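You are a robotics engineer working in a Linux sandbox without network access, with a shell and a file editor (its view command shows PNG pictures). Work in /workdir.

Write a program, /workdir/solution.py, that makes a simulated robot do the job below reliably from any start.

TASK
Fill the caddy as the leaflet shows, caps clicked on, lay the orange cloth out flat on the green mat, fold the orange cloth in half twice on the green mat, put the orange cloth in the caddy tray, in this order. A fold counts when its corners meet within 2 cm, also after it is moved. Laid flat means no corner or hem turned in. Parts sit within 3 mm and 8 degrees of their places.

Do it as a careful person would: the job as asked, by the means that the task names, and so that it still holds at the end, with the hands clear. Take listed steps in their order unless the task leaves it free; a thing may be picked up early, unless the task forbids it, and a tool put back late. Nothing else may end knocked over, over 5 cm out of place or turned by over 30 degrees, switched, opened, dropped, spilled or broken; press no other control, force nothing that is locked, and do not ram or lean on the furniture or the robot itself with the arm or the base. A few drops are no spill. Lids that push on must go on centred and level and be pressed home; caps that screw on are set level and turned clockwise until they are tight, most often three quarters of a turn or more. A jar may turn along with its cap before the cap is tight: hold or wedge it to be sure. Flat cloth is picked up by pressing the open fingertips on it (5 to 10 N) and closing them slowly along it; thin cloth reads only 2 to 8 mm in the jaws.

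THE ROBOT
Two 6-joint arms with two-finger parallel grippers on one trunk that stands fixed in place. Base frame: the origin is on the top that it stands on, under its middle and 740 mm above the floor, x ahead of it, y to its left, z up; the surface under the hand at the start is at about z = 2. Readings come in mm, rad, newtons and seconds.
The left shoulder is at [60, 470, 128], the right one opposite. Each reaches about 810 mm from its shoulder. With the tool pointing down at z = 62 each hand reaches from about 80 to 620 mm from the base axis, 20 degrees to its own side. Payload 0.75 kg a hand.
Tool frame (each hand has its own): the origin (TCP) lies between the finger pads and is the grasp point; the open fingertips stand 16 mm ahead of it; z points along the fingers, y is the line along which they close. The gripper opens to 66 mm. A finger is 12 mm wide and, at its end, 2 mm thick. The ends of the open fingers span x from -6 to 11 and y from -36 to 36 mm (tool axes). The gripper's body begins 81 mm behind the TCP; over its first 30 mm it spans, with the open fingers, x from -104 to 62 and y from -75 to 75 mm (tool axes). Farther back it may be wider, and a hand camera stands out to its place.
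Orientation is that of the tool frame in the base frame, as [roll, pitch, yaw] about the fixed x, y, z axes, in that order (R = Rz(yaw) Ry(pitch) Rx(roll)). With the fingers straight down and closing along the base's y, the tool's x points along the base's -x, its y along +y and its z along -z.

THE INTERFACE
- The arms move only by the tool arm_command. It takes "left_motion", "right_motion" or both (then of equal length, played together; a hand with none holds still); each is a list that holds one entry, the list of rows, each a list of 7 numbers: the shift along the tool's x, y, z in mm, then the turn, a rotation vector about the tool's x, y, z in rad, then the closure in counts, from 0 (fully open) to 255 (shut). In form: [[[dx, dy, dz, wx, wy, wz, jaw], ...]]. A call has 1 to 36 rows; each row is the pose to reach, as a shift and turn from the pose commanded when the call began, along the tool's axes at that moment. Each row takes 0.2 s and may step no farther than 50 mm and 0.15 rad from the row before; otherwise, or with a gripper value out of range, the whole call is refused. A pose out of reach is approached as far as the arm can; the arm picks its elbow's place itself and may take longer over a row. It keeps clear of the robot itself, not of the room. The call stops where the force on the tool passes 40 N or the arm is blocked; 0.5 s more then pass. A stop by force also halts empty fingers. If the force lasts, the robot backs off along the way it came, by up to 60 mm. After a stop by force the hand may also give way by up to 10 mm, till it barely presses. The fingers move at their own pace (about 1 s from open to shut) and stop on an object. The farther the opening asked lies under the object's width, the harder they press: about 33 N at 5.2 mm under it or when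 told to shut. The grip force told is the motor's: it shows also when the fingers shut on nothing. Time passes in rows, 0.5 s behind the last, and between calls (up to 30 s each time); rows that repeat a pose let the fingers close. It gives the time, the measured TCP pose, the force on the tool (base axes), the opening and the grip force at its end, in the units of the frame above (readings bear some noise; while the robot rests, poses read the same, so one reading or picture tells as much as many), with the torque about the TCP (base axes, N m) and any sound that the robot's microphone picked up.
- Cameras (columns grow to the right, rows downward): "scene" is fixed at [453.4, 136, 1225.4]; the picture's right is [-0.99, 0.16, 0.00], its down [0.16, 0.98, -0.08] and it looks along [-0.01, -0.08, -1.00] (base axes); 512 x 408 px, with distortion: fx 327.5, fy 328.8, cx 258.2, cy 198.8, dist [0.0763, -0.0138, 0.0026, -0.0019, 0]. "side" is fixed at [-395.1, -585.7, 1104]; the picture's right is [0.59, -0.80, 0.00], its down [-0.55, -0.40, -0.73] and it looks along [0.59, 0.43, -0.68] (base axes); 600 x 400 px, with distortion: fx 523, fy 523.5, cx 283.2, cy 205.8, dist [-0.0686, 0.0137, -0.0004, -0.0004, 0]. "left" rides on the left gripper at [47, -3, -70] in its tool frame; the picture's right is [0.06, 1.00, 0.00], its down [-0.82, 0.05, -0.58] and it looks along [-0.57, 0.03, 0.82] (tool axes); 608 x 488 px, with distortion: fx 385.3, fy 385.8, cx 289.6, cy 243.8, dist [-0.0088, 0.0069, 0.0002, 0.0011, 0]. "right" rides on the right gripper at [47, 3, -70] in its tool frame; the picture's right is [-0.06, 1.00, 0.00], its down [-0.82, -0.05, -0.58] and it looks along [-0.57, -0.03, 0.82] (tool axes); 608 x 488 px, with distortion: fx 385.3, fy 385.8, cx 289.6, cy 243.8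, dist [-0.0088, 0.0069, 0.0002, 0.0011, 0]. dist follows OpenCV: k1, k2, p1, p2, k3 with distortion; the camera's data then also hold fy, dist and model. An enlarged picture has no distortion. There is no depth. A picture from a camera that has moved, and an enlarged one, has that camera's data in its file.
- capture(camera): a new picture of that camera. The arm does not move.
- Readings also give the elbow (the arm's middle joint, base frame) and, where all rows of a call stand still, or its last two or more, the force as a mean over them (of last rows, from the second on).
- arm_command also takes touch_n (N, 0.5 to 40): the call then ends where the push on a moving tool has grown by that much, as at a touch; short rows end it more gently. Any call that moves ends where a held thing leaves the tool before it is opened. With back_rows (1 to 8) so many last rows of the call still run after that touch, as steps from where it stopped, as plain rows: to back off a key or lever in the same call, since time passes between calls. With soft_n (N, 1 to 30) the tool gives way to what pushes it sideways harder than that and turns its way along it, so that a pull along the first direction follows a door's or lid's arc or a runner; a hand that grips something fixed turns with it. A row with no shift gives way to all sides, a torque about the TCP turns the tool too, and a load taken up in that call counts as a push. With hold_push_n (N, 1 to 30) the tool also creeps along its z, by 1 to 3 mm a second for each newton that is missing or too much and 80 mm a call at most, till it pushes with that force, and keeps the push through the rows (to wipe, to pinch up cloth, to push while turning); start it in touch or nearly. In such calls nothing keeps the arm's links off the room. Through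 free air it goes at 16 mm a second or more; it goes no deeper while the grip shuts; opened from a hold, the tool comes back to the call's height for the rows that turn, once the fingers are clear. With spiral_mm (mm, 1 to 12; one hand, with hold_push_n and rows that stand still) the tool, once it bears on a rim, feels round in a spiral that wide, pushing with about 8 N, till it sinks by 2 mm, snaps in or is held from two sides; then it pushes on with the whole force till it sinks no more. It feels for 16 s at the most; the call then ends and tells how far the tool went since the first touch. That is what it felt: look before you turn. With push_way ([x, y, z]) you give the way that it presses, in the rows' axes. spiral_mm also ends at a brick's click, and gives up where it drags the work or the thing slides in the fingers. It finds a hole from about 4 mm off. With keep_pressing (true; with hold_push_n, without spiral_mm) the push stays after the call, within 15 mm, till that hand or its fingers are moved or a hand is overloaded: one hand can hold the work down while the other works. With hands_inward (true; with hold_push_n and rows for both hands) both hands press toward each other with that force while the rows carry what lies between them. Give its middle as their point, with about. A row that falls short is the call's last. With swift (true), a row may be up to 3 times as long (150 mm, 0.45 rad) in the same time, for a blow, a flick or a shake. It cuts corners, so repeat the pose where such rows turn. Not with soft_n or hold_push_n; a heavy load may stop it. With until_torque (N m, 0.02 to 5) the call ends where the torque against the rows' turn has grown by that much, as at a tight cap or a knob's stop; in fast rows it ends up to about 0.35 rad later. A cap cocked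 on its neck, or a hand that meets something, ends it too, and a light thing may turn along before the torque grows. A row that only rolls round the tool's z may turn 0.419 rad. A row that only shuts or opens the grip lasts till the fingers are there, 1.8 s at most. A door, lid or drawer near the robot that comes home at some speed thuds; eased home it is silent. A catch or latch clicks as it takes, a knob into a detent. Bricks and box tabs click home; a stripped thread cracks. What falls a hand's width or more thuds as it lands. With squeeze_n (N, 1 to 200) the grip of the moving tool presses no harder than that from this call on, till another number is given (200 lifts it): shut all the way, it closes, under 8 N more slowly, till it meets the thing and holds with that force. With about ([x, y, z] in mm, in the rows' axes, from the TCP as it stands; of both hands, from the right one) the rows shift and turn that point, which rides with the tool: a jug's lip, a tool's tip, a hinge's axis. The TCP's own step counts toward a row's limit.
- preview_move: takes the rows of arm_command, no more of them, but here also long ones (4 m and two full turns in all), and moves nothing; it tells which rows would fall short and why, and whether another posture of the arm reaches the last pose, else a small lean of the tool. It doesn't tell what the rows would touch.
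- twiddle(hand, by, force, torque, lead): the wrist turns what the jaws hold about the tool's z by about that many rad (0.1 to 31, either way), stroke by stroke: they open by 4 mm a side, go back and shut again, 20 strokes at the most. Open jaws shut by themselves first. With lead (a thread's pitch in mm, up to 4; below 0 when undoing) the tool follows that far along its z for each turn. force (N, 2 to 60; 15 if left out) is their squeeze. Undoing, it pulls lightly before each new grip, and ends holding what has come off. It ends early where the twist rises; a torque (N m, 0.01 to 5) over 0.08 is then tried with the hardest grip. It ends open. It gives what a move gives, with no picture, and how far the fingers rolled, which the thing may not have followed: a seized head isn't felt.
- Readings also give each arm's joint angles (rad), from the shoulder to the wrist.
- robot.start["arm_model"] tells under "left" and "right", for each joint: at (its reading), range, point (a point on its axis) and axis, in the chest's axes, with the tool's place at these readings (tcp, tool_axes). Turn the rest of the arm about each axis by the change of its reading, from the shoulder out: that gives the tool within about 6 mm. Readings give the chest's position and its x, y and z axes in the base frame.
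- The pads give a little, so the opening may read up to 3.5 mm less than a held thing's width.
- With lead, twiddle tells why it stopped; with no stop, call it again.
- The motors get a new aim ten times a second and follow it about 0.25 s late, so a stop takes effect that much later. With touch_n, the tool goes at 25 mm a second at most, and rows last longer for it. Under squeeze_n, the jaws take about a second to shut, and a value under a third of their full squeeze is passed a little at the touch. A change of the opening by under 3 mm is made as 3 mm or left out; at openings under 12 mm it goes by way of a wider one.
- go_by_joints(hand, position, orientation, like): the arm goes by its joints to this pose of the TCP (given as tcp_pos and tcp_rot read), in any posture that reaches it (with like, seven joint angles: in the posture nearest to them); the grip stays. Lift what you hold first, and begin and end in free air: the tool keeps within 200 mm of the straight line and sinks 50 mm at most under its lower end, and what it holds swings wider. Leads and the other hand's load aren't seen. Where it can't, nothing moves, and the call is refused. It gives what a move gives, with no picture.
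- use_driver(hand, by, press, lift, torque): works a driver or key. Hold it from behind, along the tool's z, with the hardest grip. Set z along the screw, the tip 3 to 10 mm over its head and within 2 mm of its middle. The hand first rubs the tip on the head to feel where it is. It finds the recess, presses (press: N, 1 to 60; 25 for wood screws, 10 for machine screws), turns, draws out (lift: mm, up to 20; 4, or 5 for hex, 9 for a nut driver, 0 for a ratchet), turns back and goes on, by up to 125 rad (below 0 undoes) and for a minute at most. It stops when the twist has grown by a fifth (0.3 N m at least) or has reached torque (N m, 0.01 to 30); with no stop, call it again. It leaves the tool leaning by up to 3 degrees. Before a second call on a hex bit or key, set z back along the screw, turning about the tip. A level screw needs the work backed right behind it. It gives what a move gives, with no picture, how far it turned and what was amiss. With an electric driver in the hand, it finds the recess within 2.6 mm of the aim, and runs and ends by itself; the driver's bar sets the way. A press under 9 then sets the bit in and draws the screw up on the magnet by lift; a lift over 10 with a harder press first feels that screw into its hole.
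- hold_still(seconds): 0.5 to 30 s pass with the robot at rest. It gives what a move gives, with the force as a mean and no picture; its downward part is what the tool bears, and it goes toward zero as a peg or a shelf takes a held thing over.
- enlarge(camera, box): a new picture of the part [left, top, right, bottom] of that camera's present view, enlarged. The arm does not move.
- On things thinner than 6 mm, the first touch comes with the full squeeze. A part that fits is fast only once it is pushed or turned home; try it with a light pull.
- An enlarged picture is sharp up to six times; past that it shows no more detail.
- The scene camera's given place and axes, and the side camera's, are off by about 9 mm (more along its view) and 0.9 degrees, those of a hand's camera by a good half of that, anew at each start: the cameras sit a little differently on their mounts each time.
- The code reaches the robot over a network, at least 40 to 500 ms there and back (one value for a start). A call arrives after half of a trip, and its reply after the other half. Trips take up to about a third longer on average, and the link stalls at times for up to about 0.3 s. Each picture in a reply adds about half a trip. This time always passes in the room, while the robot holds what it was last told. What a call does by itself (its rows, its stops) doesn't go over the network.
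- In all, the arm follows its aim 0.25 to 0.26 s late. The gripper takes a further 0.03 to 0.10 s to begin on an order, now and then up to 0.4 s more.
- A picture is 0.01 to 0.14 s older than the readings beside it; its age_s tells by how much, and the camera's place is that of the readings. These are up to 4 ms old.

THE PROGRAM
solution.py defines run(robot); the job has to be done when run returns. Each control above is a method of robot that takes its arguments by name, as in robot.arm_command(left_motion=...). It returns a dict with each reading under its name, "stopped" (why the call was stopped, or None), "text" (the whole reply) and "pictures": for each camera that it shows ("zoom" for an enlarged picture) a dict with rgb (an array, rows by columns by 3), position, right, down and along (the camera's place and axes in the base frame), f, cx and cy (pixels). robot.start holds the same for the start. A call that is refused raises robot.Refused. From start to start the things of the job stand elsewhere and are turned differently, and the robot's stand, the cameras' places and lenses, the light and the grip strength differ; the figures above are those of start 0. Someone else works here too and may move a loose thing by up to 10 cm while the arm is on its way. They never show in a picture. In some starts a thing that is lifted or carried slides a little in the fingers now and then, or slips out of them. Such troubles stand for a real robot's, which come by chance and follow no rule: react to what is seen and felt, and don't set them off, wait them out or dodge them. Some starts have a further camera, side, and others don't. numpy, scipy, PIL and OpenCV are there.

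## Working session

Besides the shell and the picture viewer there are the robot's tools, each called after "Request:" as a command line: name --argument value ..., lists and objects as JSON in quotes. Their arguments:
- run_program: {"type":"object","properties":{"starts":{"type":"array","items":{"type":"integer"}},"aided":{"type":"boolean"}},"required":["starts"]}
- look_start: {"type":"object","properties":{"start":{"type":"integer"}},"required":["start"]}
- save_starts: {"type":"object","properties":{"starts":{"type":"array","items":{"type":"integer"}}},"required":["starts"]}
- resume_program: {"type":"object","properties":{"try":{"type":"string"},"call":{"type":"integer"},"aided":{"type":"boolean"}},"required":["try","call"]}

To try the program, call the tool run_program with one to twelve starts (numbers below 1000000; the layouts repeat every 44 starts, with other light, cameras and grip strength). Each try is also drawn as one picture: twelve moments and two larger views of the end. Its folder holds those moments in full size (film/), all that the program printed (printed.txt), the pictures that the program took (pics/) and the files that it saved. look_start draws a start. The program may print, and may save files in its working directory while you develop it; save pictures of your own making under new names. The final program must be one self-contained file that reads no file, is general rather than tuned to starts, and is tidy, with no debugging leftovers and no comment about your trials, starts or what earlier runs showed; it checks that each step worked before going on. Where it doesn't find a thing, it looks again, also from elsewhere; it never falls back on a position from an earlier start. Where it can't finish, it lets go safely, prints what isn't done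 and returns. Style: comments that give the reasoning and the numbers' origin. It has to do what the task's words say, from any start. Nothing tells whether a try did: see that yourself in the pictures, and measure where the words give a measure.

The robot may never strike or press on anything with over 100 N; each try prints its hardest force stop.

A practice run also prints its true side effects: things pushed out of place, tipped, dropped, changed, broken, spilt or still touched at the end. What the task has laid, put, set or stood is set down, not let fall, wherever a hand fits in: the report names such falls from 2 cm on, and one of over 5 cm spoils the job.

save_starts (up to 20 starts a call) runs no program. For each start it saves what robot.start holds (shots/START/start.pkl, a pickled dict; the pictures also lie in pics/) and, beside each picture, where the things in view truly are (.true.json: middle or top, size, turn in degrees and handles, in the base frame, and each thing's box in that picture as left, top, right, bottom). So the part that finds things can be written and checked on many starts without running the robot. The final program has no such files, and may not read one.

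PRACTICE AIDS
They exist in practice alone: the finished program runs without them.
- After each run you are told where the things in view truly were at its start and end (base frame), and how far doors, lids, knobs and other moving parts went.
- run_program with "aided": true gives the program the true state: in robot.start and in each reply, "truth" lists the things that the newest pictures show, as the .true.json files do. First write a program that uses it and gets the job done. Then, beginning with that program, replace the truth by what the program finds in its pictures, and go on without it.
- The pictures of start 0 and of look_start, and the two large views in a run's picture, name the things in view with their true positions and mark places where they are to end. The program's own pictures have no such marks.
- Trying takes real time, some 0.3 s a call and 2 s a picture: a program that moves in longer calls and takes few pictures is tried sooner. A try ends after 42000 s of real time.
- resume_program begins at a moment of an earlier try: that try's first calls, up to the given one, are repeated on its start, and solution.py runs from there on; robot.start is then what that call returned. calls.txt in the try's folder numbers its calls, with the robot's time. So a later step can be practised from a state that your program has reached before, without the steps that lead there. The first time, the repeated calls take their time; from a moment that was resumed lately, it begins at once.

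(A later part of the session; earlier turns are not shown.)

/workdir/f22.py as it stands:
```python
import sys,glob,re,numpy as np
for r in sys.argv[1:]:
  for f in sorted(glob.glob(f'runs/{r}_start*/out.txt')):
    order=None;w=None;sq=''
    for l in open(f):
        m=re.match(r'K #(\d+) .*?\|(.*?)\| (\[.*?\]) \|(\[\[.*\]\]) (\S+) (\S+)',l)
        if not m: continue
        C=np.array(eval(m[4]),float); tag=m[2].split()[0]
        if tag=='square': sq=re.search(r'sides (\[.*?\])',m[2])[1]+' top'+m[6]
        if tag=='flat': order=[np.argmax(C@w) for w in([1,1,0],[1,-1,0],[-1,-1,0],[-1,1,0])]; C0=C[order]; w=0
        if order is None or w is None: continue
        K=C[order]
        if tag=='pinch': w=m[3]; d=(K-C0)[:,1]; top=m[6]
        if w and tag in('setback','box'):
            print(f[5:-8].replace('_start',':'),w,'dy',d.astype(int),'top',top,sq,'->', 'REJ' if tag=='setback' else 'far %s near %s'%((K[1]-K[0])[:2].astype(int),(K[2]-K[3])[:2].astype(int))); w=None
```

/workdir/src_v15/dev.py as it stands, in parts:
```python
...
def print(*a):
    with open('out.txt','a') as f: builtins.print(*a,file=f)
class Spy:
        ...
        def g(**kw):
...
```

Request:
run_program --starts '[100,101,102,103,104,105,106,107,108,109,114,126]' --aided true

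```text
start 100: the program ran to its end; ended at 660 s after 444 calls; force stops 0; side effects: none; picture: runs/066_start100/film.png
truly, at the start (base frame, mm): screen spray middle [616.0, 227.0, 45.0], turned 159.0 degrees; putty pot middle [511.0, 449.0, 22.0], turned -47.0 degrees; red dust brush middle [582.0, 305.0, 39.0], turned -69.0 degrees; yellow swab tube middle [664.0, 218.0, 35.0], turned -93.0 degrees; teal spray cap middle [691.0, 88.0, 13.0], turned 166.0 degrees; purple pot cap middle [677.0, 414.0, 5.0], turned -131.0 degrees; black tube cap middle [516.0, 287.0, 7.0], turned -22.0 degrees; orange cloth middle [324.0, -394.0, 20.0], its own corners [[300.0, -422.0, 1.0], [392.0, -484.0, 1.0], [326.0, -466.0, 33.0], [297.0, -273.0, 17.0]], 26% lying open; green mat top [374.0, -40.0, 2.0], turned -90.0 degrees; caddy tray top [306.0, 280.0, 4.0], turned -90.0 degrees; test charger middle [345.0, 795.0, 19.0], turned -90.0 degrees; yellow mended phone middle [467.0, 755.0, 77.0], turned -90.0 degrees; green mended phone middle [467.0, 675.0, 77.0], turned -90.0 degrees; blue mended phone middle [467.0, 835.0, 77.0], turned -90.0 degrees; charging lead plug middle [324.0, 602.0, 4.0], turned 0.0 degrees; charging lead plug middle [282.0, 602.0, 4.0], turned 0.0 degrees
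truly, at the end (base frame, mm): screen spray middle [616.0, 227.0, 45.0], turned 159.0 degrees; putty pot middle [511.0, 449.0, 22.0], turned -47.0 degrees; red dust brush middle [582.0, 305.0, 39.0], turned -69.0 degrees; yellow swab tube middle [664.0, 218.0, 35.0], turned -93.0 degrees; teal spray cap middle [691.0, 88.0, 13.0], turned 166.0 degrees; purple pot cap middle [677.0, 414.0, 5.0], turned -131.0 degrees; black tube cap middle [516.0, 287.0, 7.0], turned -22.0 degrees; orange cloth middle [270.0, -79.0, 5.0], its own corners [[425.0, -201.0, 19.0], [184.0, -173.0, 1.0], [180.0, 94.0, 7.0], [175.0, -122.0, 6.0]], 51% lying open; green mat top [374.0, -40.0, 2.0], turned -90.0 degrees; caddy tray top [306.0, 280.0, 4.0], turned -90.0 degrees; white charging lead middle [303.0, 494.0, 2.0]; white charging lead middle [225.0, 494.0, 2.0]; white charging lead middle [381.0, 494.0, 2.0]; care caddy middle [337.0, 280.0, 12.0], turned -90.0 degrees; black mended phone middle [467.0, 595.0, 77.0], turned -90.0 degrees; charging lead plug middle [282.0, 602.0, 4.0], turned 0.0 degrees

start 101: the program ran to its end; ended at 834 s after 500 calls; force stops 0; side effects: none; picture: runs/066_start101/film.png
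truly, at the start (base frame, mm): screen spray middle [681.0, 254.0, 45.0], turned 60.0 degrees; putty pot middle [616.0, 117.0, 22.0], turned 114.0 degrees; red dust brush middle [582.0, 267.0, 39.0], turned -60.0 degrees; yellow swab tube middle [583.0, 363.0, 35.0], turned 72.0 degrees; teal spray cap middle [430.0, 434.0, 13.0], turned 23.0 degrees; purple pot cap middle [535.0, 209.0, 5.0], turned 173.0 degrees; black tube cap middle [569.0, 313.0, 7.0], turned -175.0 degrees; orange cloth middle [386.0, -373.0, 19.0], its own corners [[362.0, -399.0, 1.0], [435.0, -458.0, 1.0], [389.0, -457.0, 15.0], [321.0, -273.0, 1.0]], 23% lying open; green mat top [374.0, -40.0, 2.0], turned -90.0 degrees; caddy tray top [306.0, 280.0, 4.0], turned -90.0 degrees; charging lead plug middle [246.0, 602.0, 4.0], turned 0.0 degrees; charging lead plug middle [204.0, 602.0, 4.0], turned 0.0 degrees; charging lead plug middle [282.0, 602.0, 4.0], turned 0.0 degrees; charging lead plug middle [324.0, 602.0, 4.0], turned 0.0 degrees; test charger middle [345.0, 795.0, 19.0], turned -90.0 degrees; green mended phone middle [467.0, 675.0, 77.0], turned -90.0 degrees
truly, at the end (base frame, mm): screen spray middle [681.0, 254.0, 45.0], turned 60.0 degrees; putty pot middle [616.0, 117.0, 22.0], turned 114.0 degrees; red dust brush middle [582.0, 267.0, 39.0], turned -60.0 degrees; yellow swab tube middle [583.0, 363.0, 35.0], turned 72.0 degrees; teal spray cap middle [430.0, 434.0, 13.0], turned 23.0 degrees; purple pot cap middle [535.0, 209.0, 5.0], turned 173.0 degrees; black tube cap middle [569.0, 313.0, 7.0], turned -175.0 degrees; orange cloth middle [313.0, 286.0, 7.0], its own corners [[280.0, 200.0, 12.0], [266.0, 207.0, 13.0], [265.0, 207.0, 8.0], [276.0, 204.0, 13.0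]], 26% lying open; green mat top [374.0, -40.0, 2.0], turned -90.0 degrees; caddy tray top [306.0, 280.0, 4.0], turned -90.0 degrees; white charging lead middle [303.0, 494.0, 2.0]; white charging lead middle [225.0, 494.0, 2.0]; care caddy middle [337.0, 280.0, 12.0], turned -90.0 degrees; white charging lead middle [381.0, 494.0, 2.0]; black mended phone middle [467.0, 595.0, 77.0], turned -90.0 degrees; charging lead plug middle [282.0, 602.0, 4.0], turned 0.0 degrees

start 102: the program ran to its end; ended at 914 s after 622 calls; force stops 0; side effects: none; picture: runs/066_start102/film.png
truly, at the start (base frame, mm): screen spray middle [505.0, 259.0, 45.0], turned -78.0 degrees; putty pot middle [670.0, 297.0, 22.0], turned 136.0 degrees; red dust brush middle [524.0, 202.0, 39.0], turned -87.0 degrees; yellow swab tube middle [523.0, 508.0, 35.0], turned 11.0 degrees; teal spray cap middle [695.0, 86.0, 13.0], turned -30.0 degrees; purple pot cap middle [565.0, 392.0, 5.0], turned 52.0 degrees; black tube cap middle [594.0, 87.0, 7.0], turned 19.0 degrees; orange cloth middle [421.0, -372.0, 23.0], its own corners [[380.0, -409.0, 1.0], [418.0, -478.0, 1.0], [376.0, -409.0, 45.0], [470.0, -321.0, 1.0]], 19% lying open; green mat top [374.0, -40.0, 2.0], turned -90.0 degrees; caddy tray top [306.0, 280.0, 4.0], turned -90.0 degrees; yellow mended phone middle [467.0, 755.0, 77.0], turned -90.0 degrees; green mended phone middle [467.0, 675.0, 77.0], turned -90.0 degrees; test charger middle [345.0, 795.0, 19.0], turned -90.0 degrees; blue mended phone middle [467.0, 835.0, 77.0], turned -90.0 degrees; black mended phone middle [467.0, 595.0, 77.0], turned -90.0 degrees; charging lead plug middle [324.0, 602.0, 4.0], turned 0.0 degrees
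truly, at the end (base frame, mm): screen spray middle [433.0, 348.0, 49.0], turned -68.0 degrees; putty pot middle [433.0, 295.0, 26.0], turned 171.0 degrees; red dust brush middle [433.0, 246.0, 43.0], turned -134.0 degrees; yellow swab tube middle [433.0, 208.0, 39.0], turned -110.0 degrees; teal spray cap middle [433.0, 348.0, 85.0], turned 27.0 degrees; purple pot cap middle [433.0, 295.0, 45.0], turned 13.0 degrees; black tube cap middle [433.0, 208.0, 73.0], turned 17.0 degrees; orange cloth middle [313.0, 274.0, 8.0], its own corners [[274.0, 190.0, 6.0], [268.0, 193.0, 5.0], [264.0, 203.0, 22.0], [272.0, 192.0, 6.0]], 26% lying open; green mat top [374.0, -40.0, 2.0], turned -90.0 degrees; caddy tray top [306.0, 280.0, 4.0], turned -90.0 degrees; white charging lead middle [303.0, 494.0, 2.0]; white charging lead middle [381.0, 494.0, 2.0]; white charging lead middle [225.0, 494.0, 2.0]; care caddy middle [337.0, 280.0, 12.0], turned -90.0 degrees; black mended phone middle [467.0, 595.0, 77.0], turned -90.0 degrees; charging lead plug middle [324.0, 602.0, 4.0], turned 0.0 degrees

start 103: the program ran to its end; ended at 724 s after 485 calls; force stops 0; side effects: none; picture: runs/066_start103/film.png
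truly, at the start (base frame, mm): screen spray middle [578.0, 92.0, 45.0], turned 50.0 degrees; putty pot middle [630.0, 370.0, 22.0], turned 5.0 degrees; red dust brush middle [497.0, 315.0, 39.0], turned -68.0 degrees; yellow swab tube middle [506.0, 264.0, 35.0], turned -125.0 degrees; teal spray cap middle [663.0, 233.0, 13.0], turned -99.0 degrees; purple pot cap middle [597.0, 160.0, 5.0], turned -39.0 degrees; black tube cap middle [570.0, 430.0, 7.0], turned 157.0 degrees; orange cloth middle [320.0, -346.0, 23.0], its own corners [[280.0, -355.0, 3.0], [343.0, -452.0, 1.0], [303.0, -415.0, 29.0], [266.0, -256.0, 1.0]], 24% lying open; green mat top [374.0, -40.0, 2.0], turned -90.0 degrees; caddy tray top [306.0, 280.0, 4.0], turned -90.0 degrees; test charger middle [345.0, 795.0, 19.0], turned -90.0 degrees; yellow mended phone middle [467.0, 755.0, 77.0], turned -90.0 degrees; green mended phone middle [467.0, 675.0, 77.0], turned -90.0 degrees; blue mended phone middle [467.0, 835.0, 77.0], turned -90.0 degrees; charging lead plug middle [282.0, 602.0, 4.0], turned 0.0 degrees; charging lead plug middle [324.0, 602.0, 4.0], turned 0.0 degrees
truly, at the end (base frame, mm): screen spray middle [434.0, 347.0, 49.0], turned 66.0 degrees; putty pot middle [433.0, 294.0, 26.0], turned 57.0 degrees; red dust brush middle [433.0, 246.0, 43.0], turned -78.0 degrees; yellow swab tube middle [433.0, 208.0, 39.0], turned -135.0 degrees; teal spray cap middle [434.0, 347.0, 85.0], turned -108.0 degrees; purple pot cap middle [433.0, 294.0, 45.0], turned 21.0 degrees; black tube cap middle [433.0, 208.0, 73.0], turned 126.0 degrees; orange cloth middle [354.0, -55.0, 4.0], its own corners [[218.0, -181.0, 4.0], [494.0, -177.0, 3.0], [489.0, 73.0, 3.0], [216.0, 64.0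, 3.0]], 91% lying open; green mat top [374.0, -40.0, 2.0], turned -90.0 degrees; caddy tray top [306.0, 280.0, 4.0], turned -90.0 degrees; white charging lead middle [303.0, 494.0, 2.0]; white charging lead middle [225.0, 494.0, 2.0]; white charging lead middle [381.0, 494.0, 2.0]; care caddy middle [337.0, 280.0, 12.0], turned -90.0 degrees; black mended phone middle [467.0, 595.0, 77.0], turned -90.0 degrees; charging lead plug middle [282.0, 602.0, 4.0], turned 0.0 degrees

start 104: the program ran to its end; ended at 509 s after 348 calls; force stops 0; side effects: none; picture: runs/066_start104/film.png
truly, at the start (base frame, mm): screen spray middle [448.0, 431.0, 45.0], turned 86.0 degrees; putty pot middle [663.0, 89.0, 22.0], turned 98.0 degrees; red dust brush middle [613.0, 228.0, 39.0], turned -67.0 degrees; yellow swab tube middle [588.0, 101.0, 35.0], turned -71.0 degrees; teal spray cap middle [518.0, 399.0, 13.0], turned 5.0 degrees; purple pot cap middle [534.0, 261.0, 5.0], turned 170.0 degrees; black tube cap middle [702.0, 144.0, 7.0], turned -6.0 degrees; orange cloth middle [346.0, -385.0, 18.0], its own corners [[315.0, -386.0, 1.0], [342.0, -494.0, 1.0], [292.0, -417.0, 37.0], [409.0, -309.0, 1.0]], 23% lying open; green mat top [374.0, -40.0, 2.0], turned -90.0 degrees; caddy tray top [306.0, 280.0, 4.0], turned -90.0 degrees; care caddy middle [337.0, 280.0, 12.0], turned -90.0 degrees; white charging lead middle [303.0, 494.0, 2.0]; white charging lead middle [381.0, 494.0, 2.0]; white charging lead middle [225.0, 494.0, 2.0]; black mended phone middle [467.0, 595.0, 77.0], turned -90.0 degrees; caddy leaflet middle [642.0, -276.0, 133.0], turned -92.0 degrees
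truly, at the end (base frame, mm): screen spray middle [448.0, 431.0, 45.0], turned 86.0 degrees; putty pot middle [663.0, 89.0, 22.0], turned 98.0 degrees; red dust brush middle [613.0, 228.0, 39.0], turned -67.0 degrees; yellow swab tube middle [588.0, 101.0, 35.0], turned -71.0 degrees; teal spray cap middle [518.0, 399.0, 13.0], turned 5.0 degrees; purple pot cap middle [534.0, 261.0, 5.0], turned 170.0 degrees; black tube cap middle [702.0, 144.0, 7.0], turned -6.0 degrees; orange cloth middle [302.0, 284.0, 7.0], its own corners [[253.0, 206.0, 5.0], [254.0, 205.0, 6.0], [261.0, 202.0, 7.0], [251.0, 211.0, 9.0]], 26% lying open; green mat top [374.0, -40.0, 2.0], turned -90.0 degrees; caddy tray top [306.0, 281.0, 4.0], turned -90.0 degrees; white charging lead middle [303.0, 494.0, 2.0]; white charging lead middle [225.0, 494.0, 2.0]; care caddy middle [337.0, 281.0, 12.0], turned -90.0 degrees; white charging lead middle [381.0, 494.0, 2.0]; black mended phone middle [467.0, 595.0, 77.0], turned -90.0 degrees; charging lead plug middle [282.0, 602.0, 4.0], turned 0.0 degrees

start 105: the program ran to its end; ended at 479 s after 309 calls; force stops 0; side effects: none; picture: runs/066_start105/film.png
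truly, at the start (base frame, mm): screen spray middle [661.0, 227.0, 45.0], turned -138.0 degrees; putty pot middle [469.0, 432.0, 22.0], turned 103.0 degrees; red dust brush middle [622.0, 286.0, 39.0], turned -116.0 degrees; yellow swab tube middle [684.0, 315.0, 35.0], turned 174.0 degrees; teal spray cap middle [629.0, -5.0, 13.0], turned -138.0 degrees; purple pot cap middle [544.0, 409.0, 5.0], turned -68.0 degrees; black tube cap middle [512.0, 223.0, 7.0], turned -170.0 degrees; orange cloth middle [299.0, -368.0, 21.0], its own corners [[281.0, -396.0, 1.0], [370.0, -448.0, 1.0], [298.0, -438.0, 25.0], [308.0, -289.0, 2.0]], 20% lying open; green mat top [374.0, -40.0, 2.0], turned -90.0 degrees; caddy tray top [306.0, 280.0, 4.0], turned -90.0 degrees; test charger middle [345.0, 795.0, 19.0], turned -90.0 degrees; yellow mended phone middle [467.0, 755.0, 77.0], turned -90.0 degrees; green mended phone middle [467.0, 675.0, 77.0], turned -90.0 degrees; blue mended phone middle [467.0, 835.0, 77.0], turned -90.0 degrees; charging lead plug middle [324.0, 602.0, 4.0], turned 0.0 degrees; black mended phone middle [467.0, 595.0, 77.0], turned -90.0 degrees
truly, at the end (base frame, mm): screen spray middle [661.0, 227.0, 45.0], turned -138.0 degrees; putty pot middle [469.0, 432.0, 22.0], turned 103.0 degrees; red dust brush middle [622.0, 286.0, 39.0], turned -116.0 degrees; yellow swab tube middle [684.0, 315.0, 35.0], turned 174.0 degrees; teal spray cap middle [629.0, -5.0, 13.0], turned -138.0 degrees; purple pot cap middle [544.0, 409.0, 5.0], turned -68.0 degrees; black tube cap middle [512.0, 223.0, 7.0], turned -170.0 degrees; orange cloth middle [304.0, 267.0, 8.0], its own corners [[258.0, 185.0, 12.0], [255.0, 186.0, 6.0], [254.0, 187.0, 5.0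], [249.0, 209.0, 11.0]], 27% lying open; green mat top [374.0, -40.0, 2.0], turned -90.0 degrees; caddy tray top [306.0, 280.0, 4.0], turned -90.0 degrees; white charging lead middle [303.0, 494.0, 2.0]; white charging lead middle [225.0, 494.0, 2.0]; white charging lead middle [381.0, 494.0, 2.0]; care caddy middle [337.0, 280.0, 12.0], turned -90.0 degrees; black mended phone middle [467.0, 595.0, 77.0], turned -90.0 degrees; charging lead plug middle [282.0, 602.0, 4.0], turned 0.0 degrees

start 106: the program ran to its end; ended at 607 s after 402 calls; force stops 0; side effects: none; picture: runs/066_start106/film.png
truly, at the start (base frame, mm): screen spray middle [642.0, 363.0, 45.0], turned -150.0 degrees; putty pot middle [633.0, 48.0, 22.0], turned 172.0 degrees; red dust brush middle [665.0, 168.0, 39.0], turned -104.0 degrees; yellow swab tube middle [502.0, 367.0, 35.0], turned -137.0 degrees; teal spray cap middle [634.0, 216.0, 13.0], turned 37.0 degrees; purple pot cap middle [566.0, 214.0, 5.0], turned -71.0 degrees; black tube cap middle [555.0, 462.0, 7.0], turned -114.0 degrees; orange cloth middle [299.0, -410.0, 18.0], its own corners [[283.0, -428.0, 1.0], [370.0, -475.0, 1.0], [301.0, -476.0, 8.0], [324.0, -337.0, 3.0]], 19% lying open; green mat top [374.0, -40.0, 2.0], turned -90.0 degrees; caddy tray top [306.0, 280.0, 4.0], turned -90.0 degrees; test charger middle [345.0, 795.0, 19.0], turned -90.0 degrees; yellow mended phone middle [467.0, 755.0, 77.0], turned -90.0 degrees; green mended phone middle [467.0, 675.0, 77.0], turned -90.0 degrees; blue mended phone middle [467.0, 835.0, 77.0], turned -90.0 degrees; charging lead plug middle [282.0, 602.0, 4.0], turned 0.0 degrees; charging lead plug middle [324.0, 602.0, 4.0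], turned 0.0 degrees
truly, at the end (base frame, mm): screen spray middle [642.0, 363.0, 45.0], turned -150.0 degrees; putty pot middle [633.0, 48.0, 22.0], turned 172.0 degrees; red dust brush middle [665.0, 168.0, 39.0], turned -104.0 degrees; yellow swab tube middle [502.0, 367.0, 35.0], turned -137.0 degrees; teal spray cap middle [634.0, 216.0, 13.0], turned 37.0 degrees; purple pot cap middle [566.0, 214.0, 5.0], turned -71.0 degrees; black tube cap middle [555.0, 462.0, 7.0], turned -114.0 degrees; orange cloth middle [311.0, 285.0, 7.0], its own corners [[263.0, 205.0, 5.0], [263.0, 206.0, 6.0], [282.0, 198.0, 7.0], [276.0, 205.0, 17.0]], 27% lying open; green mat top [374.0, -40.0, 2.0], turned -90.0 degrees; caddy tray top [306.0, 281.0, 4.0], turned -90.0 degrees; white charging lead middle [303.0, 494.0, 2.0]; care caddy middle [337.0, 280.0, 12.0], turned -90.0 degrees; white charging lead middle [225.0, 494.0, 2.0]; white charging lead middle [381.0, 494.0, 2.0]; black mended phone middle [467.0, 595.0, 77.0], turned -90.0 degrees; charging lead plug middle [282.0, 602.0, 4.0], turned 0.0 degrees

start 107: the program ran to its end; ended at 621 s after 437 calls; force stops 0; side effects: none; picture: runs/066_start107/film.png
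truly, at the start (base frame, mm): screen spray middle [699.0, 282.0, 45.0], turned 176.0 degrees; putty pot middle [658.0, 363.0, 22.0], turned -29.0 degrees; red dust brush middle [547.0, 262.0, 39.0], turned -75.0 degrees; yellow swab tube middle [509.0, 251.0, 35.0], turned -173.0 degrees; teal spray cap middle [502.0, 379.0, 13.0], turned 120.0 degrees; purple pot cap middle [485.0, 478.0, 5.0], turned -19.0 degrees; black tube cap middle [686.0, 82.0, 7.0], turned 86.0 degrees; orange cloth middle [356.0, -383.0, 25.0], its own corners [[329.0, -424.0, 1.0], [412.0, -464.0, 1.0], [356.0, -461.0, 21.0], [365.0, -308.0, 1.0]], 20% lying open; green mat top [374.0, -40.0, 2.0], turned -90.0 degrees; caddy tray top [306.0, 280.0, 4.0], turned -90.0 degrees; yellow mended phone middle [467.0, 755.0, 77.0], turned -90.0 degrees; test charger middle [345.0, 795.0, 19.0], turned -90.0 degrees; green mended phone middle [467.0, 675.0, 77.0], turned -90.0 degrees; blue mended phone middle [467.0, 835.0, 77.0], turned -90.0 degrees; black mended phone middle [467.0, 595.0, 77.0], turned -90.0 degrees; charging lead plug middle [282.0, 602.0, 4.0], turned 0.0 degrees
truly, at the end (base frame, mm): screen spray middle [699.0, 282.0, 45.0], turned 176.0 degrees; putty pot middle [658.0, 363.0, 22.0], turned -29.0 degrees; red dust brush middle [547.0, 262.0, 39.0], turned -75.0 degrees; yellow swab tube middle [509.0, 251.0, 35.0], turned -173.0 degrees; teal spray cap middle [502.0, 379.0, 13.0], turned 120.0 degrees; purple pot cap middle [485.0, 478.0, 5.0], turned -19.0 degrees; black tube cap middle [686.0, 82.0, 7.0], turned 86.0 degrees; orange cloth middle [305.0, 274.0, 7.0], its own corners [[255.0, 202.0, 12.0], [263.0, 190.0, 7.0], [261.0, 190.0, 6.0], [264.0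, 193.0, 5.0]], 27% lying open; green mat top [374.0, -40.0, 2.0], turned -90.0 degrees; caddy tray top [306.0, 281.0, 4.0], turned -90.0 degrees; white charging lead middle [303.0, 494.0, 2.0]; white charging lead middle [225.0, 494.0, 2.0]; care caddy middle [337.0, 281.0, 12.0], turned -90.0 degrees; white charging lead middle [381.0, 494.0, 2.0]; black mended phone middle [467.0, 595.0, 77.0], turned -90.0 degrees; charging lead plug middle [282.0, 602.0, 4.0], turned 0.0 degrees

start 108: the program ran to its end; ended at 733 s after 552 calls; force stops 0; side effects: none; picture: runs/066_start108/film.png
truly, at the start (base frame, mm): screen spray middle [635.0, 235.0, 45.0], turned -35.0 degrees; putty pot middle [657.0, 302.0, 22.0], turned -33.0 degrees; red dust brush middle [554.0, 322.0, 39.0], turned -58.0 degrees; yellow swab tube middle [471.0, 420.0, 35.0], turned 157.0 degrees; teal spray cap middle [544.0, 217.0, 13.0], turned -12.0 degrees; purple pot cap middle [666.0, 94.0, 5.0], turned -29.0 degrees; black tube cap middle [563.0, 284.0, 7.0], turned -178.0 degrees; orange cloth middle [346.0, -404.0, 20.0], its own corners [[311.0, -420.0, 1.0], [349.0, -499.0, 6.0], [289.0, -447.0, 31.0], [401.0, -313.0, 1.0]], 21% lying open; green mat top [374.0, -40.0, 2.0], turned -90.0 degrees; caddy tray top [306.0, 280.0, 4.0], turned -90.0 degrees; test charger middle [345.0, 795.0, 19.0], turned -90.0 degrees; yellow mended phone middle [467.0, 755.0, 77.0], turned -90.0 degrees; green mended phone middle [467.0, 675.0, 77.0], turned -90.0 degrees; blue mended phone middle [467.0, 835.0, 77.0], turned -90.0 degrees; charging lead plug middle [282.0, 602.0, 4.0], turned 0.0 degrees; charging lead plug middle [324.0, 602.0, 4.0], turned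 0.0 degrees
truly, at the end (base frame, mm): screen spray middle [434.0, 348.0, 49.0], turned -33.0 degrees; putty pot middle [433.0, 294.0, 26.0], turned 4.0 degrees; red dust brush middle [432.0, 246.0, 43.0], turned -117.0 degrees; yellow swab tube middle [433.0, 207.0, 39.0], turned 128.0 degrees; teal spray cap middle [434.0, 348.0, 85.0], turned -4.0 degrees; purple pot cap middle [433.0, 294.0, 45.0], turned -44.0 degrees; black tube cap middle [433.0, 207.0, 73.0], turned 52.0 degrees; orange cloth middle [313.0, 280.0, 7.0], its own corners [[264.0, 204.0, 9.0], [269.0, 199.0, 7.0], [269.0, 195.0, 6.0], [271.0, 197.0, 5.0]], 27% lying open; green mat top [374.0, -40.0, 2.0], turned -90.0 degrees; caddy tray top [306.0, 281.0, 4.0], turned -90.0 degrees; white charging lead middle [303.0, 494.0, 2.0]; white charging lead middle [225.0, 494.0, 2.0]; care caddy middle [337.0, 280.0, 12.0], turned -90.0 degrees; white charging lead middle [381.0, 494.0, 2.0]; black mended phone middle [467.0, 595.0, 77.0], turned -90.0 degrees; charging lead plug middle [282.0, 602.0, 4.0], turned 0.0 degrees

start 109: the program ran to its end; ended at 478 s after 337 calls; force stops 0; side effects: none; picture: runs/066_start109/film.png
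truly, at the start (base frame, mm): screen spray middle [571.0, 129.0, 45.0], turned -50.0 degrees; putty pot middle [572.0, 347.0, 22.0], turned -103.0 degrees; red dust brush middle [609.0, 178.0, 39.0], turned -88.0 degrees; yellow swab tube middle [513.0, 279.0, 35.0], turned -154.0 degrees; teal spray cap middle [661.0, -25.0, 13.0], turned -179.0 degrees; purple pot cap middle [555.0, 451.0, 5.0], turned -90.0 degrees; black tube cap middle [692.0, 316.0, 7.0], turned -36.0 degrees; orange cloth middle [361.0, -381.0, 20.0], its own corners [[336.0, -422.0, 1.0], [412.0, -480.0, 1.0], [345.0, -453.0, 20.0], [361.0, -321.0, 1.0]], 21% lying open; green mat top [374.0, -40.0, 2.0], turned -90.0 degrees; caddy tray top [306.0, 280.0, 4.0], turned -90.0 degrees; yellow mended phone middle [467.0, 755.0, 77.0], turned -90.0 degrees; green mended phone middle [467.0, 675.0, 77.0], turned -90.0 degrees; test charger middle [345.0, 795.0, 19.0], turned -90.0 degrees; blue mended phone middle [467.0, 835.0, 77.0], turned -90.0 degrees; black mended phone middle [467.0, 595.0, 77.0], turned -90.0 degrees; charging lead plug middle [324.0, 602.0, 4.0], turned 0.0 degrees
truly, at the end (base frame, mm): screen spray middle [571.0, 129.0, 45.0], turned -50.0 degrees; putty pot middle [572.0, 347.0, 22.0], turned -103.0 degrees; red dust brush middle [609.0, 178.0, 39.0], turned -88.0 degrees; yellow swab tube middle [513.0, 279.0, 35.0], turned -154.0 degrees; teal spray cap middle [661.0, -25.0, 13.0], turned -179.0 degrees; purple pot cap middle [555.0, 451.0, 5.0], turned -90.0 degrees; black tube cap middle [692.0, 316.0, 7.0], turned -36.0 degrees; orange cloth middle [274.0, 281.0, 13.0], its own corners [[260.0, 187.0, 20.0], [255.0, 187.0, 5.0], [258.0, 187.0, 5.0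], [200.0, 273.0, 24.0]], 25% lying open; green mat top [374.0, -40.0, 2.0], turned -90.0 degrees; caddy tray top [306.0, 282.0, 4.0], turned -90.0 degrees; white charging lead middle [303.0, 494.0, 2.0]; white charging lead middle [225.0, 494.0, 2.0]; white charging lead middle [381.0, 494.0, 2.0]; care caddy middle [337.0, 282.0, 12.0], turned -90.0 degrees; black mended phone middle [467.0, 595.0, 77.0], turned -90.0 degrees; charging lead plug middle [282.0, 602.0, 4.0], turned 0.0 degrees

start 114: the program ran to its end; ended at 761 s after 540 calls; force stops 0; side effects: none; picture: runs/066_start114/film.png
truly, at the start (base frame, mm): screen spray middle [660.0, 297.0, 45.0], turned 61.0 degrees; putty pot middle [688.0, 61.0, 22.0], turned -71.0 degrees; red dust brush middle [600.0, 270.0, 39.0], turned -101.0 degrees; yellow swab tube middle [629.0, 79.0, 35.0], turned 121.0 degrees; teal spray cap middle [524.0, 273.0, 13.0], turned -169.0 degrees; purple pot cap middle [522.0, 197.0, 5.0], turned 103.0 degrees; black tube cap middle [627.0, 201.0, 7.0], turned -59.0 degrees; orange cloth middle [350.0, -440.0, 21.0], its own corners [[339.0, -459.0, 1.0], [418.0, -509.0, 17.0], [354.0, -506.0, 21.0], [365.0, -367.0, 5.0]], 20% lying open; green mat top [374.0, -90.0, 2.0], turned -90.0 degrees; caddy tray top [306.0, 230.0, 4.0], turned -90.0 degrees; test charger middle [345.0, 745.0, 19.0], turned -90.0 degrees; yellow mended phone middle [467.0, 705.0, 77.0], turned -90.0 degrees; blue mended phone middle [467.0, 785.0, 77.0], turned -90.0 degrees; green mended phone middle [467.0, 625.0, 77.0], turned -90.0 degrees; white mended phone middle [467.0, 865.0, 77.0], turned -90.0 degrees; black mended phone middle [467.0, 545.0,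 77.0], turned -90.0 degrees
truly, at the end (base frame, mm): screen spray middle [436.0, 298.0, 49.0], turned 40.0 degrees; putty pot middle [436.0, 244.0, 26.0], turned -58.0 degrees; red dust brush middle [435.0, 195.0, 43.0], turned -140.0 degrees; yellow swab tube middle [435.0, 157.0, 39.0], turned 116.0 degrees; teal spray cap middle [436.0, 298.0, 85.0], turned -152.0 degrees; purple pot cap middle [436.0, 244.0, 45.0], turned 83.0 degrees; black tube cap middle [435.0, 157.0, 73.0], turned -75.0 degrees; orange cloth middle [350.0, -57.0, 5.0], its own corners [[219.0, -188.0, 8.0], [488.0, -164.0, 12.0], [486.0, 65.0, 3.0], [211.0, 66.0, 3.0]], 89% lying open; green mat top [374.0, -90.0, 2.0], turned -90.0 degrees; caddy tray top [309.0, 230.0, 4.0], turned -90.0 degrees; white charging lead middle [303.0, 444.0, 2.0]; white charging lead middle [225.0, 444.0, 2.0]; white charging lead middle [381.0, 444.0, 2.0]; black mended phone middle [467.0, 545.0, 77.0], turned -90.0 degrees; care caddy middle [340.0, 230.0, 12.0], turned -90.0 degrees; charging lead plug middle [402.0, 552.0, 4.0], turned 0.0 degrees

start 126: the program ran to its end; ended at 539 s after 297 calls; force stops 0; side effects: none; picture: runs/066_start126/film.png
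truly, at the start (base frame, mm): screen spray middle [619.0, 83.0, 45.0], turned -108.0 degrees; putty pot middle [523.0, 134.0, 22.0], turned 31.0 degrees; red dust brush middle [509.0, 207.0, 39.0], turned -100.0 degrees; yellow swab tube middle [463.0, 348.0, 35.0], turned 18.0 degrees; teal spray cap middle [685.0, 154.0, 13.0], turned -50.0 degrees; purple pot cap middle [696.0, 227.0, 5.0], turned -83.0 degrees; black tube cap middle [686.0, 109.0, 7.0], turned 69.0 degrees; orange cloth middle [315.0, -457.0, 21.0], its own corners [[271.0, -486.0, 1.0], [320.0, -558.0, 1.0], [276.0, -512.0, 46.0], [389.0, -376.0, 4.0]], 20% lying open; green mat top [374.0, -140.0, 2.0], turned -90.0 degrees; caddy tray top [306.0, 180.0, 4.0], turned -90.0 degrees; yellow mended phone middle [467.0, 655.0, 77.0], turned -90.0 degrees; blue mended phone middle [467.0, 735.0, 77.0], turned -90.0 degrees; test charger middle [345.0, 695.0, 19.0], turned -90.0 degrees; green mended phone middle [467.0, 575.0, 77.0], turned -90.0 degrees; white mended phone middle [467.0, 815.0, 77.0], turned -90.0 degrees; black mended phone middle [467.0, 495.0, 77.0], turned -90.0 degrees
truly, at the end (base frame, mm): screen spray middle [619.0, 83.0, 45.0], turned -108.0 degrees; putty pot middle [523.0, 134.0, 22.0], turned 31.0 degrees; red dust brush middle [509.0, 207.0, 39.0], turned -100.0 degrees; yellow swab tube middle [463.0, 348.0, 35.0], turned 18.0 degrees; teal spray cap middle [685.0, 154.0, 13.0], turned -50.0 degrees; purple pot cap middle [696.0, 227.0, 5.0], turned -83.0 degrees; black tube cap middle [686.0, 109.0, 7.0], turned 69.0 degrees; orange cloth middle [321.0, -75.0, 4.0], its own corners [[453.0, -211.0, 4.0], [450.0, 49.0, 8.0], [188.0, 58.0, 1.0], [236.0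, -210.0, 3.0]], 88% lying open; green mat top [374.0, -140.0, 2.0], turned -90.0 degrees; caddy tray top [305.0, 182.0, 4.0], turned -90.0 degrees; white charging lead middle [303.0, 394.0, 2.0]; black mended phone middle [467.0, 495.0, 77.0], turned -90.0 degrees; white charging lead middle [225.0, 394.0, 2.0]; white charging lead middle [381.0, 394.0, 2.0]; charging lead plug middle [282.0, 502.0, 4.0], turned 0.0 degrees; charging lead plug middle [324.0, 502.0, 4.0], turned 0.0 degrees
```

```bash
cd /workdir; python3 f3.py 066 | cut -c1-220 | head -20; cat > f25.py <<'E'
import sys,glob,re,numpy as np
for f in sorted(glob.glob('runs/066_start*/out.txt')):
    order=None;row=None
    for l in open(f):
        m=re.match(r'K #(\d+) .*?\|(.*?)\| (\[.*?\]) \|(\[\[.*\]\]) (\S+) (\S+)',l)
        if not m: continue
        C=np.array(eval(m[4]),float); tag=m[2].split()[0]
        if tag=='flat': order=[np.argmax(C@w) for w in([1,1,0],[1,-1,0],[-1,-1,0],[-1,1,0])]
        if order is None: continue
        K=C[order]; g=lambda v:'%d,%d,%d'%tuple(v)
        if tag=='lifted': o=K[3]*[1,1,0]; print('\n'+f[14:-8],'#'+m[1],'U'+g(K[2]-o),end=' ')
        if tag.startswith('before'): print('|',tag[6:],end=' ')
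        if tag=='clamped': print('U'+g(K[2]-o),'L'+g(K[3]-o),'w%.1f'%eval(m[3])[1],end=' ')
        if tag in('lag','beyond','ignored') or (tag=='pinched'): print('|',m[2][:22].strip() if tag!='pinched' else 'pw%.1f'%eval(m[3])[0],end=' ')
        if tag=='setback': print('| SB',m[2][8:40],end=' ')
E
python3 f25.py | cut -c1-330 | head -20
```

```text
066:100 F1 far -4   6 near  4   2 M  18[ -2   5  4|  3  -2  3| -2  -7 18] T  21[ -2   4  6| -1  -0  7|-12 -13 15] T  22[ -3   4  6| -1  -0  7|-11 -15 16]
066:101 F1 far -2   0 near  2  -1 M  20[  1  -1  4| 20  -2  3| 14  -5  4] T  17[ -0   1 13|  4  16 12|  1  11 13]
066:102 F1 far  5  -2 near  7   3 M  21[  6   0  4| 10  -8  3|  2  -7 22] T  22[  2   1  6| -0  -4  5| -9 -10 22] T  23[  2   2  6| -0  -4  5| -9 -10 22]
066:104 F1 far  0   0 near  2  -1 M  21[  2   0  4| 21   2  3|  8  -9  7] T  14[  1   1  6|  2   9  7| -4  -3  9]
066:105 F1 far  1   2 near  0  -2 M  31[  1   2  3|  9   1 16|-22  -1 12] T  28[  1   1  6|  4   6 12|-20  -8 11] T  26[  1   1  6|  1   4 12|-21  -9 11]
066:106 F1 far -3  -1 near -2  -1 M  30[ -2  -1  3| 27   6  5| 17   3 26] T  21[ -1  -0  6|  3  20  7| -3  13 17]
066:107 F1 far  0  -6 near  3   0 M  13[  1  -5  3|  6  -8  4|  5  -8 12] T  14[  3  -3  5|  2  -1  7| -7  -9 13] T  15[  4  -2  6|  3  -0  7| -7 -11 12]
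066:108 F1 far  2  -5 near  4   1 M   9[  2  -5  3|  2  -5  4|  1  -8  7] T  11[  3  -1  6| -0  -3  7| -6  -7  9] T  11[  2  -2  6| -2  -2  7| -5  -8  9]
066:109 F1 far -5  -2 near -1   3 M  17[ -1  -4  3| 13  -3 13| -1  -4 14] T  19[  1  -3  5|  1   6 17|-14  -5 15] T 106[  1  -3  5| -0   2 20|-74 -73 24]
066:126 F1 far -2  -1 near  2   0 M  18[  1   0  5|-11   2  6|-15  -6  9] T  23[ -0   2  7|-21  -3  8|-21  -7 12]

100 #218 U4,1,5 | A U22,-15,31 L8,-8,22 w1.8 | beyond [ 6. -4.] | pw9.5 | lag 22 | lag 11 | SB a move was stopped: stopped in r | SB the cloth lay out of the right h | SB a move was stopped: stopped in r | SB the pinch did not gather the clo | SB the pinch did not gather the clo | SB the pinch did not gather the clo 
101 #406 U2,-3,5 | A U11,-17,24 L9,-13,19 w1.8 | B U10,-12,32 L8,-7,32 w1.8 | C U11,-17,26 L10,-7,18 w1.8 | B U10,-11,35 L7,-4,34 w1.8 | beyond [11. -2.] | pw3.4 | SB the layers of the cloth do not l 
102 #513 U9,-2,12 | A U14,-17,29 L20,2,3 w2.2 | B U15,-17,33 L26,-9,11 w1.9 | C U17,-20,31 L25,-5,8 w1.9 | A U14,-18,34 L27,-10,14 w1.9 | beyond [ 2. -6.] | pw4.0 | lag 25 | lag 24 | SB the top layer's corner does not  | SB the pinch did not gather the clo | SB the pinch did not gather the clo 
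104 #254 U2,-3,3 | A U10,-19,29 L19,4,5 w2.2 | B U7,-15,29 L19,-8,19 w1.9 | C U6,-19,28 L9,-13,22 w1.9 | beyond [12. -6.] | pw4.1 | lag -14 | SB the pinch did not gather the clo 
105 #232 U0,-5,3 | A U9,-21,30 L26,-7,27 w1.8 | beyond [12. -3.] | pw8.8 | lag 30 | lag 22 | SB the top layer's corner does not  
106 #282 U-2,-2,3 | A U11,-22,36 L13,-7,38 w1.7 | B U7,-16,38 L11,-4,32 w2.0 | C U13,-18,37 L14,-8,39 w1.7 | A U5,-14,40 L8,1,40 w1.7 | beyond [23. -1.] | ignored the corners of | pw3.3 | SB the layers of the cloth do not l | SB the pinch did not gather the clo | SB the pinch did not gather the clo 
107 #323 U3,-1,6 | A U26,-19,38 L12,-12,34 w1.8 | B U15,-10,38 L5,-4,33 w1.8 | C U28,-19,36 L15,-16,29 w1.8 | A U25,-16,39 L10,-13,32 w1.8 | beyond [ 6. -2.] | pw8.1 | lag 18 | lag -16 
108 #472 U3,0,9 | A U19,-11,38 L9,-6,37 w1.8 | beyond [ 0. -2.] | pw9.0 | lag 14 | lag -12 
109 #259 U-1,1,3 | A U5,-15,37 L8,-5,34 w1.9 | beyond [12. -2.] | pw7.4 | lag 20 | SB the layers of the cloth do not l | SB the pinch did not gather the clo 
126 #142 U2,-2,8 | A U38,-13,35 L22,-11,24 w1.9 | beyond [ 0. -4.] | pw2.9 | SB the layers of the cloth have sli 
```

```bash
cd /workdir; python3 f22.py 066 | cut -c1-150 | head -24; grep -h "TEXT\|setback" runs/066_start{100,103,114,126,101,105}/out.txt | grep -v evenly | cut -c1-200 | head -20
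```

```text
066:100 [2.0, 2.0] dy [-14  15  15 -16] top 16.0 [274. 268. 272. 270.] top9.0 -> far [-4  6] near [4 2]
066:101 [1.3, 1.8] dy [-12  15  10 -15] top 18.0 [270. 269. 275. 273.] top18.0 -> REJ
066:101 [6.6, 1.8] dy [-14  17  19 -14] top 16.0 [272. 275. 282. 270.] top12.0 -> REJ
066:101 [1.3, 1.8] dy [-12  15   7 -16] top 16.0 [273. 271. 279. 272.] top12.0 -> REJ
066:101 [1.8, 1.8] dy [ -8  20  13 -18] top 16.0 [272. 274. 282. 270.] top12.0 -> far [-2  0] near [ 2 -1]
066:102 [3.1, 1.9] dy [-13  15  11 -20] top 16.0 [270. 269. 271. 274.] top10.0 -> far [ 5 -2] near [7 3]
066:103 [2.0, 5.6] dy [-10  18  12 -19] top 17.0 [272. 273. 273. 270.] top8.0 -> REJ
066:104 [1.9, 0.0] dy [  5  17  12 -20] top 16.0 [268. 272. 272. 272.] top8.0 -> REJ
066:104 [1.9, 1.9] dy [-10  22   6 -19] top 20.0 [273. 273. 271. 269.] top7.0 -> far [0 0] near [ 2 -1]
066:105 [1.8, 0.0] dy [ -4   0  14 -19] top 16.0 [273. 270. 270. 274.] top8.0 -> REJ
066:105 [1.8, 2.7] dy [-11  18  13 -18] top 16.0 [272. 269. 270. 274.] top8.0 -> far [1 2] near [ 0 -2]
066:106 [2.0, 2.3] dy [-12  16  13 -20] top 17.0 [266. 271. 272. 270.] top18.0 -> far [-3 -1] near [-2 -1]
066:107 [1.3, 1.8] dy [-12  16  10 -17] top 16.0 [274. 270. 274. 273.] top12.0 -> REJ
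066:107 [1.3, 1.8] dy [ -9  18  12 -17] top 16.0 [275. 269. 274. 273.] top11.0 -> REJ
066:107 [1.8, 2.1] dy [-13  19  10 -17] top 17.0 [275. 272. 271. 270.] top12.0 -> far [ 0 -6] near [3 0]
066:108 [1.8, 1.8] dy [-12  19  12 -17] top 16.0 [272. 270. 271. 277.] top8.0 -> far [ 2 -5] near [4 1]
066:109 [1.9, 1.9] dy [-12  18  12 -18] top 16.0 [270. 273. 269. 267.] top10.0 -> far [-5 -2] near [-1  3]
066:114 [1.9, 1.3] dy [-11  38  13 -18] top 16.0 [273. 283. 279. 270.] top13.0 -> REJ
066:126 [1.8, 1.9] dy [-15  15  10 -18] top 20.0 [272. 273. 274. 268.] top11.0 -> far [-2 -1] near [2 0]
     #310 TEXT stopped in row 4 (left hand): the held thing left the tool; the commanded pose is now the measured one
K #310 t=457 w=3269 |setback a move was stopped: stopped in row 4 (left hand): the held thing left the tool; the commanded pose is now the measured one | [0.0, 65.8] |[[269, 207, 6], [275, 208, 6], [2
K #336 t=500 w=3545 |setback the cloth lay out of the right hand's reach | [2.2, 65.8] |[[253, 202, 5], [275, 208, 6], [271, 207, 5], [273, 227, 100]] 0.24 108.0
     #361 TEXT stopped in row 4 (right hand): the held thing left the tool; the commanded pose is now the measured one
K #361 t=536 w=3809 |setback a move was stopped: stopped in row 4 (right hand): the held thing left the tool; the commanded pose is now the measured one | [65.6, 0.0] |[[271, -56, 9], [351, -30, 3], [
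#196 t=277.1 setback teal cap the teal cap does not go into its place
K #205 t=366 w=2929 |setback the layers of the cloth have slid on each other | [65.8, 65.8] |[[266, 117, 8], [267, 96, 7], [265, 96, 5], [262, 118, 12]] 0.27 20.0
K #495 t=825 w=5040 |setback the layers of the cloth do not lie on each other | [65.9, 65.6] |[[286, 200, 12], [272, 207, 13], [271, 207, 8], [282, 204, 13]] 0.26 19.0
K #304 t=470 w=3510 |setback the top layer's corner does not meet the others | [66.1, 65.7] |[[262, 183, 12], [259, 184, 6], [258, 185, 5], [253, 207, 11]] 0.27 23.0
```

```bash
cd /workdir && cat > f26.py <<'E'
# L4-L3 and L3-L1 through the steps
import sys,glob,re,numpy as np
for r in sys.argv[1:]:
 for f in sorted(glob.glob(f'runs/{r}_start*/out.txt')):
    order=None;row=None
    for l in open(f):
        m=re.match(r'K #(\d+) .*?\|(.*?)\| (\[.*?\]) \|(\[\[.*\]\]) (\S+) (\S+)',l)
        if not m: continue
        C=np.array(eval(m[4]),float); tag=m[2].split()[0]
        if tag=='flat': order=[np.argmax(C@w) for w in([1,1,0],[1,-1,0],[-1,-1,0],[-1,1,0])]
        if order is None: continue
        K=C[order]; g=lambda v:'%d,%d'%tuple(v[:2])
        if tag=='lifted': o=K[0]*[1,1,0]; row=[f[5:-8].replace('_start',':')]
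        if row and tag in('over','open','stroke','off','down','pinched'):
            row.append('%s 1:%s 3:%s/%d 4:%s/%d'%(tag[:2],g(K[0]-o),g(K[2]-o),K[2,2],g(K[3]-o),K[3,2])+(' w%.1f'%eval(m[3])[0] if tag=='pinched' else ''))
            if tag=='pinched': print(' | '.join(row)); row=None
E
python3 f26.py 066 | cut -c1-260 | head -12
```

```text
066:100 | ov 1:-2,0 3:-29,-1/42 4:-40,-5/39 | op 1:-2,-1 3:-1,-1/16 4:-8,-7/27 | st 1:-2,-1 3:1,-3/3 4:-4,-8/18 | of 1:-2,-1 3:1,-3/3 4:-4,-8/18 | do 1:-2,-1 3:1,-3/3 4:-4,-8/18 | pi 1:8,-3 3:11,-6/3 4:6,-11/18 w9.5
066:101 | ov 1:-5,-1 3:-20,-1/42 4:-20,-1/41 | op 1:-5,-1 3:1,2/34 4:-3,-2/35 | st 1:-5,-1 3:15,-3/3 4:9,-6/4 | of 1:-5,-1 3:15,-3/3 4:9,-6/4 | do 1:-5,-1 3:15,-3/3 4:9,-6/4 | pi 1:1,-2 3:19,-2/5 4:13,-4/6 w3.4
066:102 | ov 1:-6,0 3:-23,-5/43 4:-34,-6/20 | op 1:-6,0 3:4,-7/3 4:-14,-6/23 | st 1:-6,0 3:4,-8/3 4:-4,-7/22 | of 1:-6,0 3:4,-8/3 4:-4,-7/22 | do 1:-6,0 3:4,-8/3 4:-4,-7/22 | pi 1:-5,0 3:5,-8/3 4:-3,-8/23 w4.0
066:104 | ov 1:-4,0 3:-27,11/52 4:-43,3/38 | op 1:-4,0 3:-7,8/45 4:-21,-5/25 | st 1:-4,0 3:17,2/3 4:4,-9/7 | of 1:-4,0 3:17,2/3 4:4,-9/7 | do 1:-4,0 3:17,2/3 4:4,-9/7 | pi 1:-2,-1 3:18,2/3 4:4,-8/7 w4.1
066:105 | ov 1:0,0 3:-31,5/47 4:-34,7/21 | op 1:0,0 3:-1,-2/28 4:-23,2/10 | st 1:0,0 3:9,1/16 4:-22,-1/12 | of 1:0,0 3:9,1/16 4:-22,-1/12 | do 1:0,0 3:9,1/16 4:-22,-1/12 | pi 1:6,0 3:16,-1/15 4:-15,-2/12 w8.8
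066:106 | ov 1:-4,-2 3:-26,7/48 4:-32,10/43 | op 1:-4,-2 3:7,-1/29 4:-9,-3/32 | st 1:-4,-2 3:23,4/5 4:16,-2/12 | of 1:-4,-2 3:23,4/5 4:13,1/26 | do 1:-4,-2 3:23,4/5 4:13,1/26 | pi 1:-1,-3 3:27,5/3 4:19,2/23 w3.3
066:107 | ov 1:-3,-1 3:-26,-7/40 4:-37,-6/46 | op 1:-3,-1 3:3,-9/4 4:2,-9/12 | st 1:-3,-1 3:3,-9/4 4:2,-9/12 | of 1:-3,-1 3:3,-9/4 4:2,-9/12 | do 1:-3,-1 3:3,-9/4 4:2,-9/12 | pi 1:3,-2 3:9,-10/4 4:7,-10/13 w8.1
066:108 | ov 1:-3,-1 3:-26,-8/30 4:-37,-4/40 | op 1:-3,-1 3:-1,-6/4 4:-2,-8/13 | st 1:-3,-1 3:-1,-6/4 4:-2,-9/7 | of 1:-3,-1 3:-1,-6/4 4:-2,-9/7 | do 1:-3,-1 3:-1,-6/4 4:-2,-9/7 | pi 1:3,-1 3:6,-7/4 4:4,-10/7 w9.0
066:109 | ov 1:-2,-2 3:-28,1/51 4:-33,0/41 | op 1:-2,-2 3:2,-2/29 4:-7,-5/22 | st 1:-3,-2 3:10,-5/13 4:-4,-6/14 | of 1:-3,-2 3:10,-5/13 4:-4,-6/14 | do 1:-3,-2 3:10,-5/13 4:-4,-6/14 | pi 1:8,-6 3:21,-9/11 4:7,-10/13 w7.4
066:126 | ov 1:-1,-1 3:-38,-2/32 4:-41,-5/33 | op 1:-1,-1 3:-12,1/6 4:-16,-7/9 | st 1:-1,-1 3:-12,1/6 4:-16,-7/9 | of 1:-1,-1 3:-12,1/6 4:-16,-7/9 | do 1:-1,-1 3:-12,1/6 4:-16,-7/9 | pi 1:-1,-1 3:-12,0/5 4:-15,-6/8 w2.9
```

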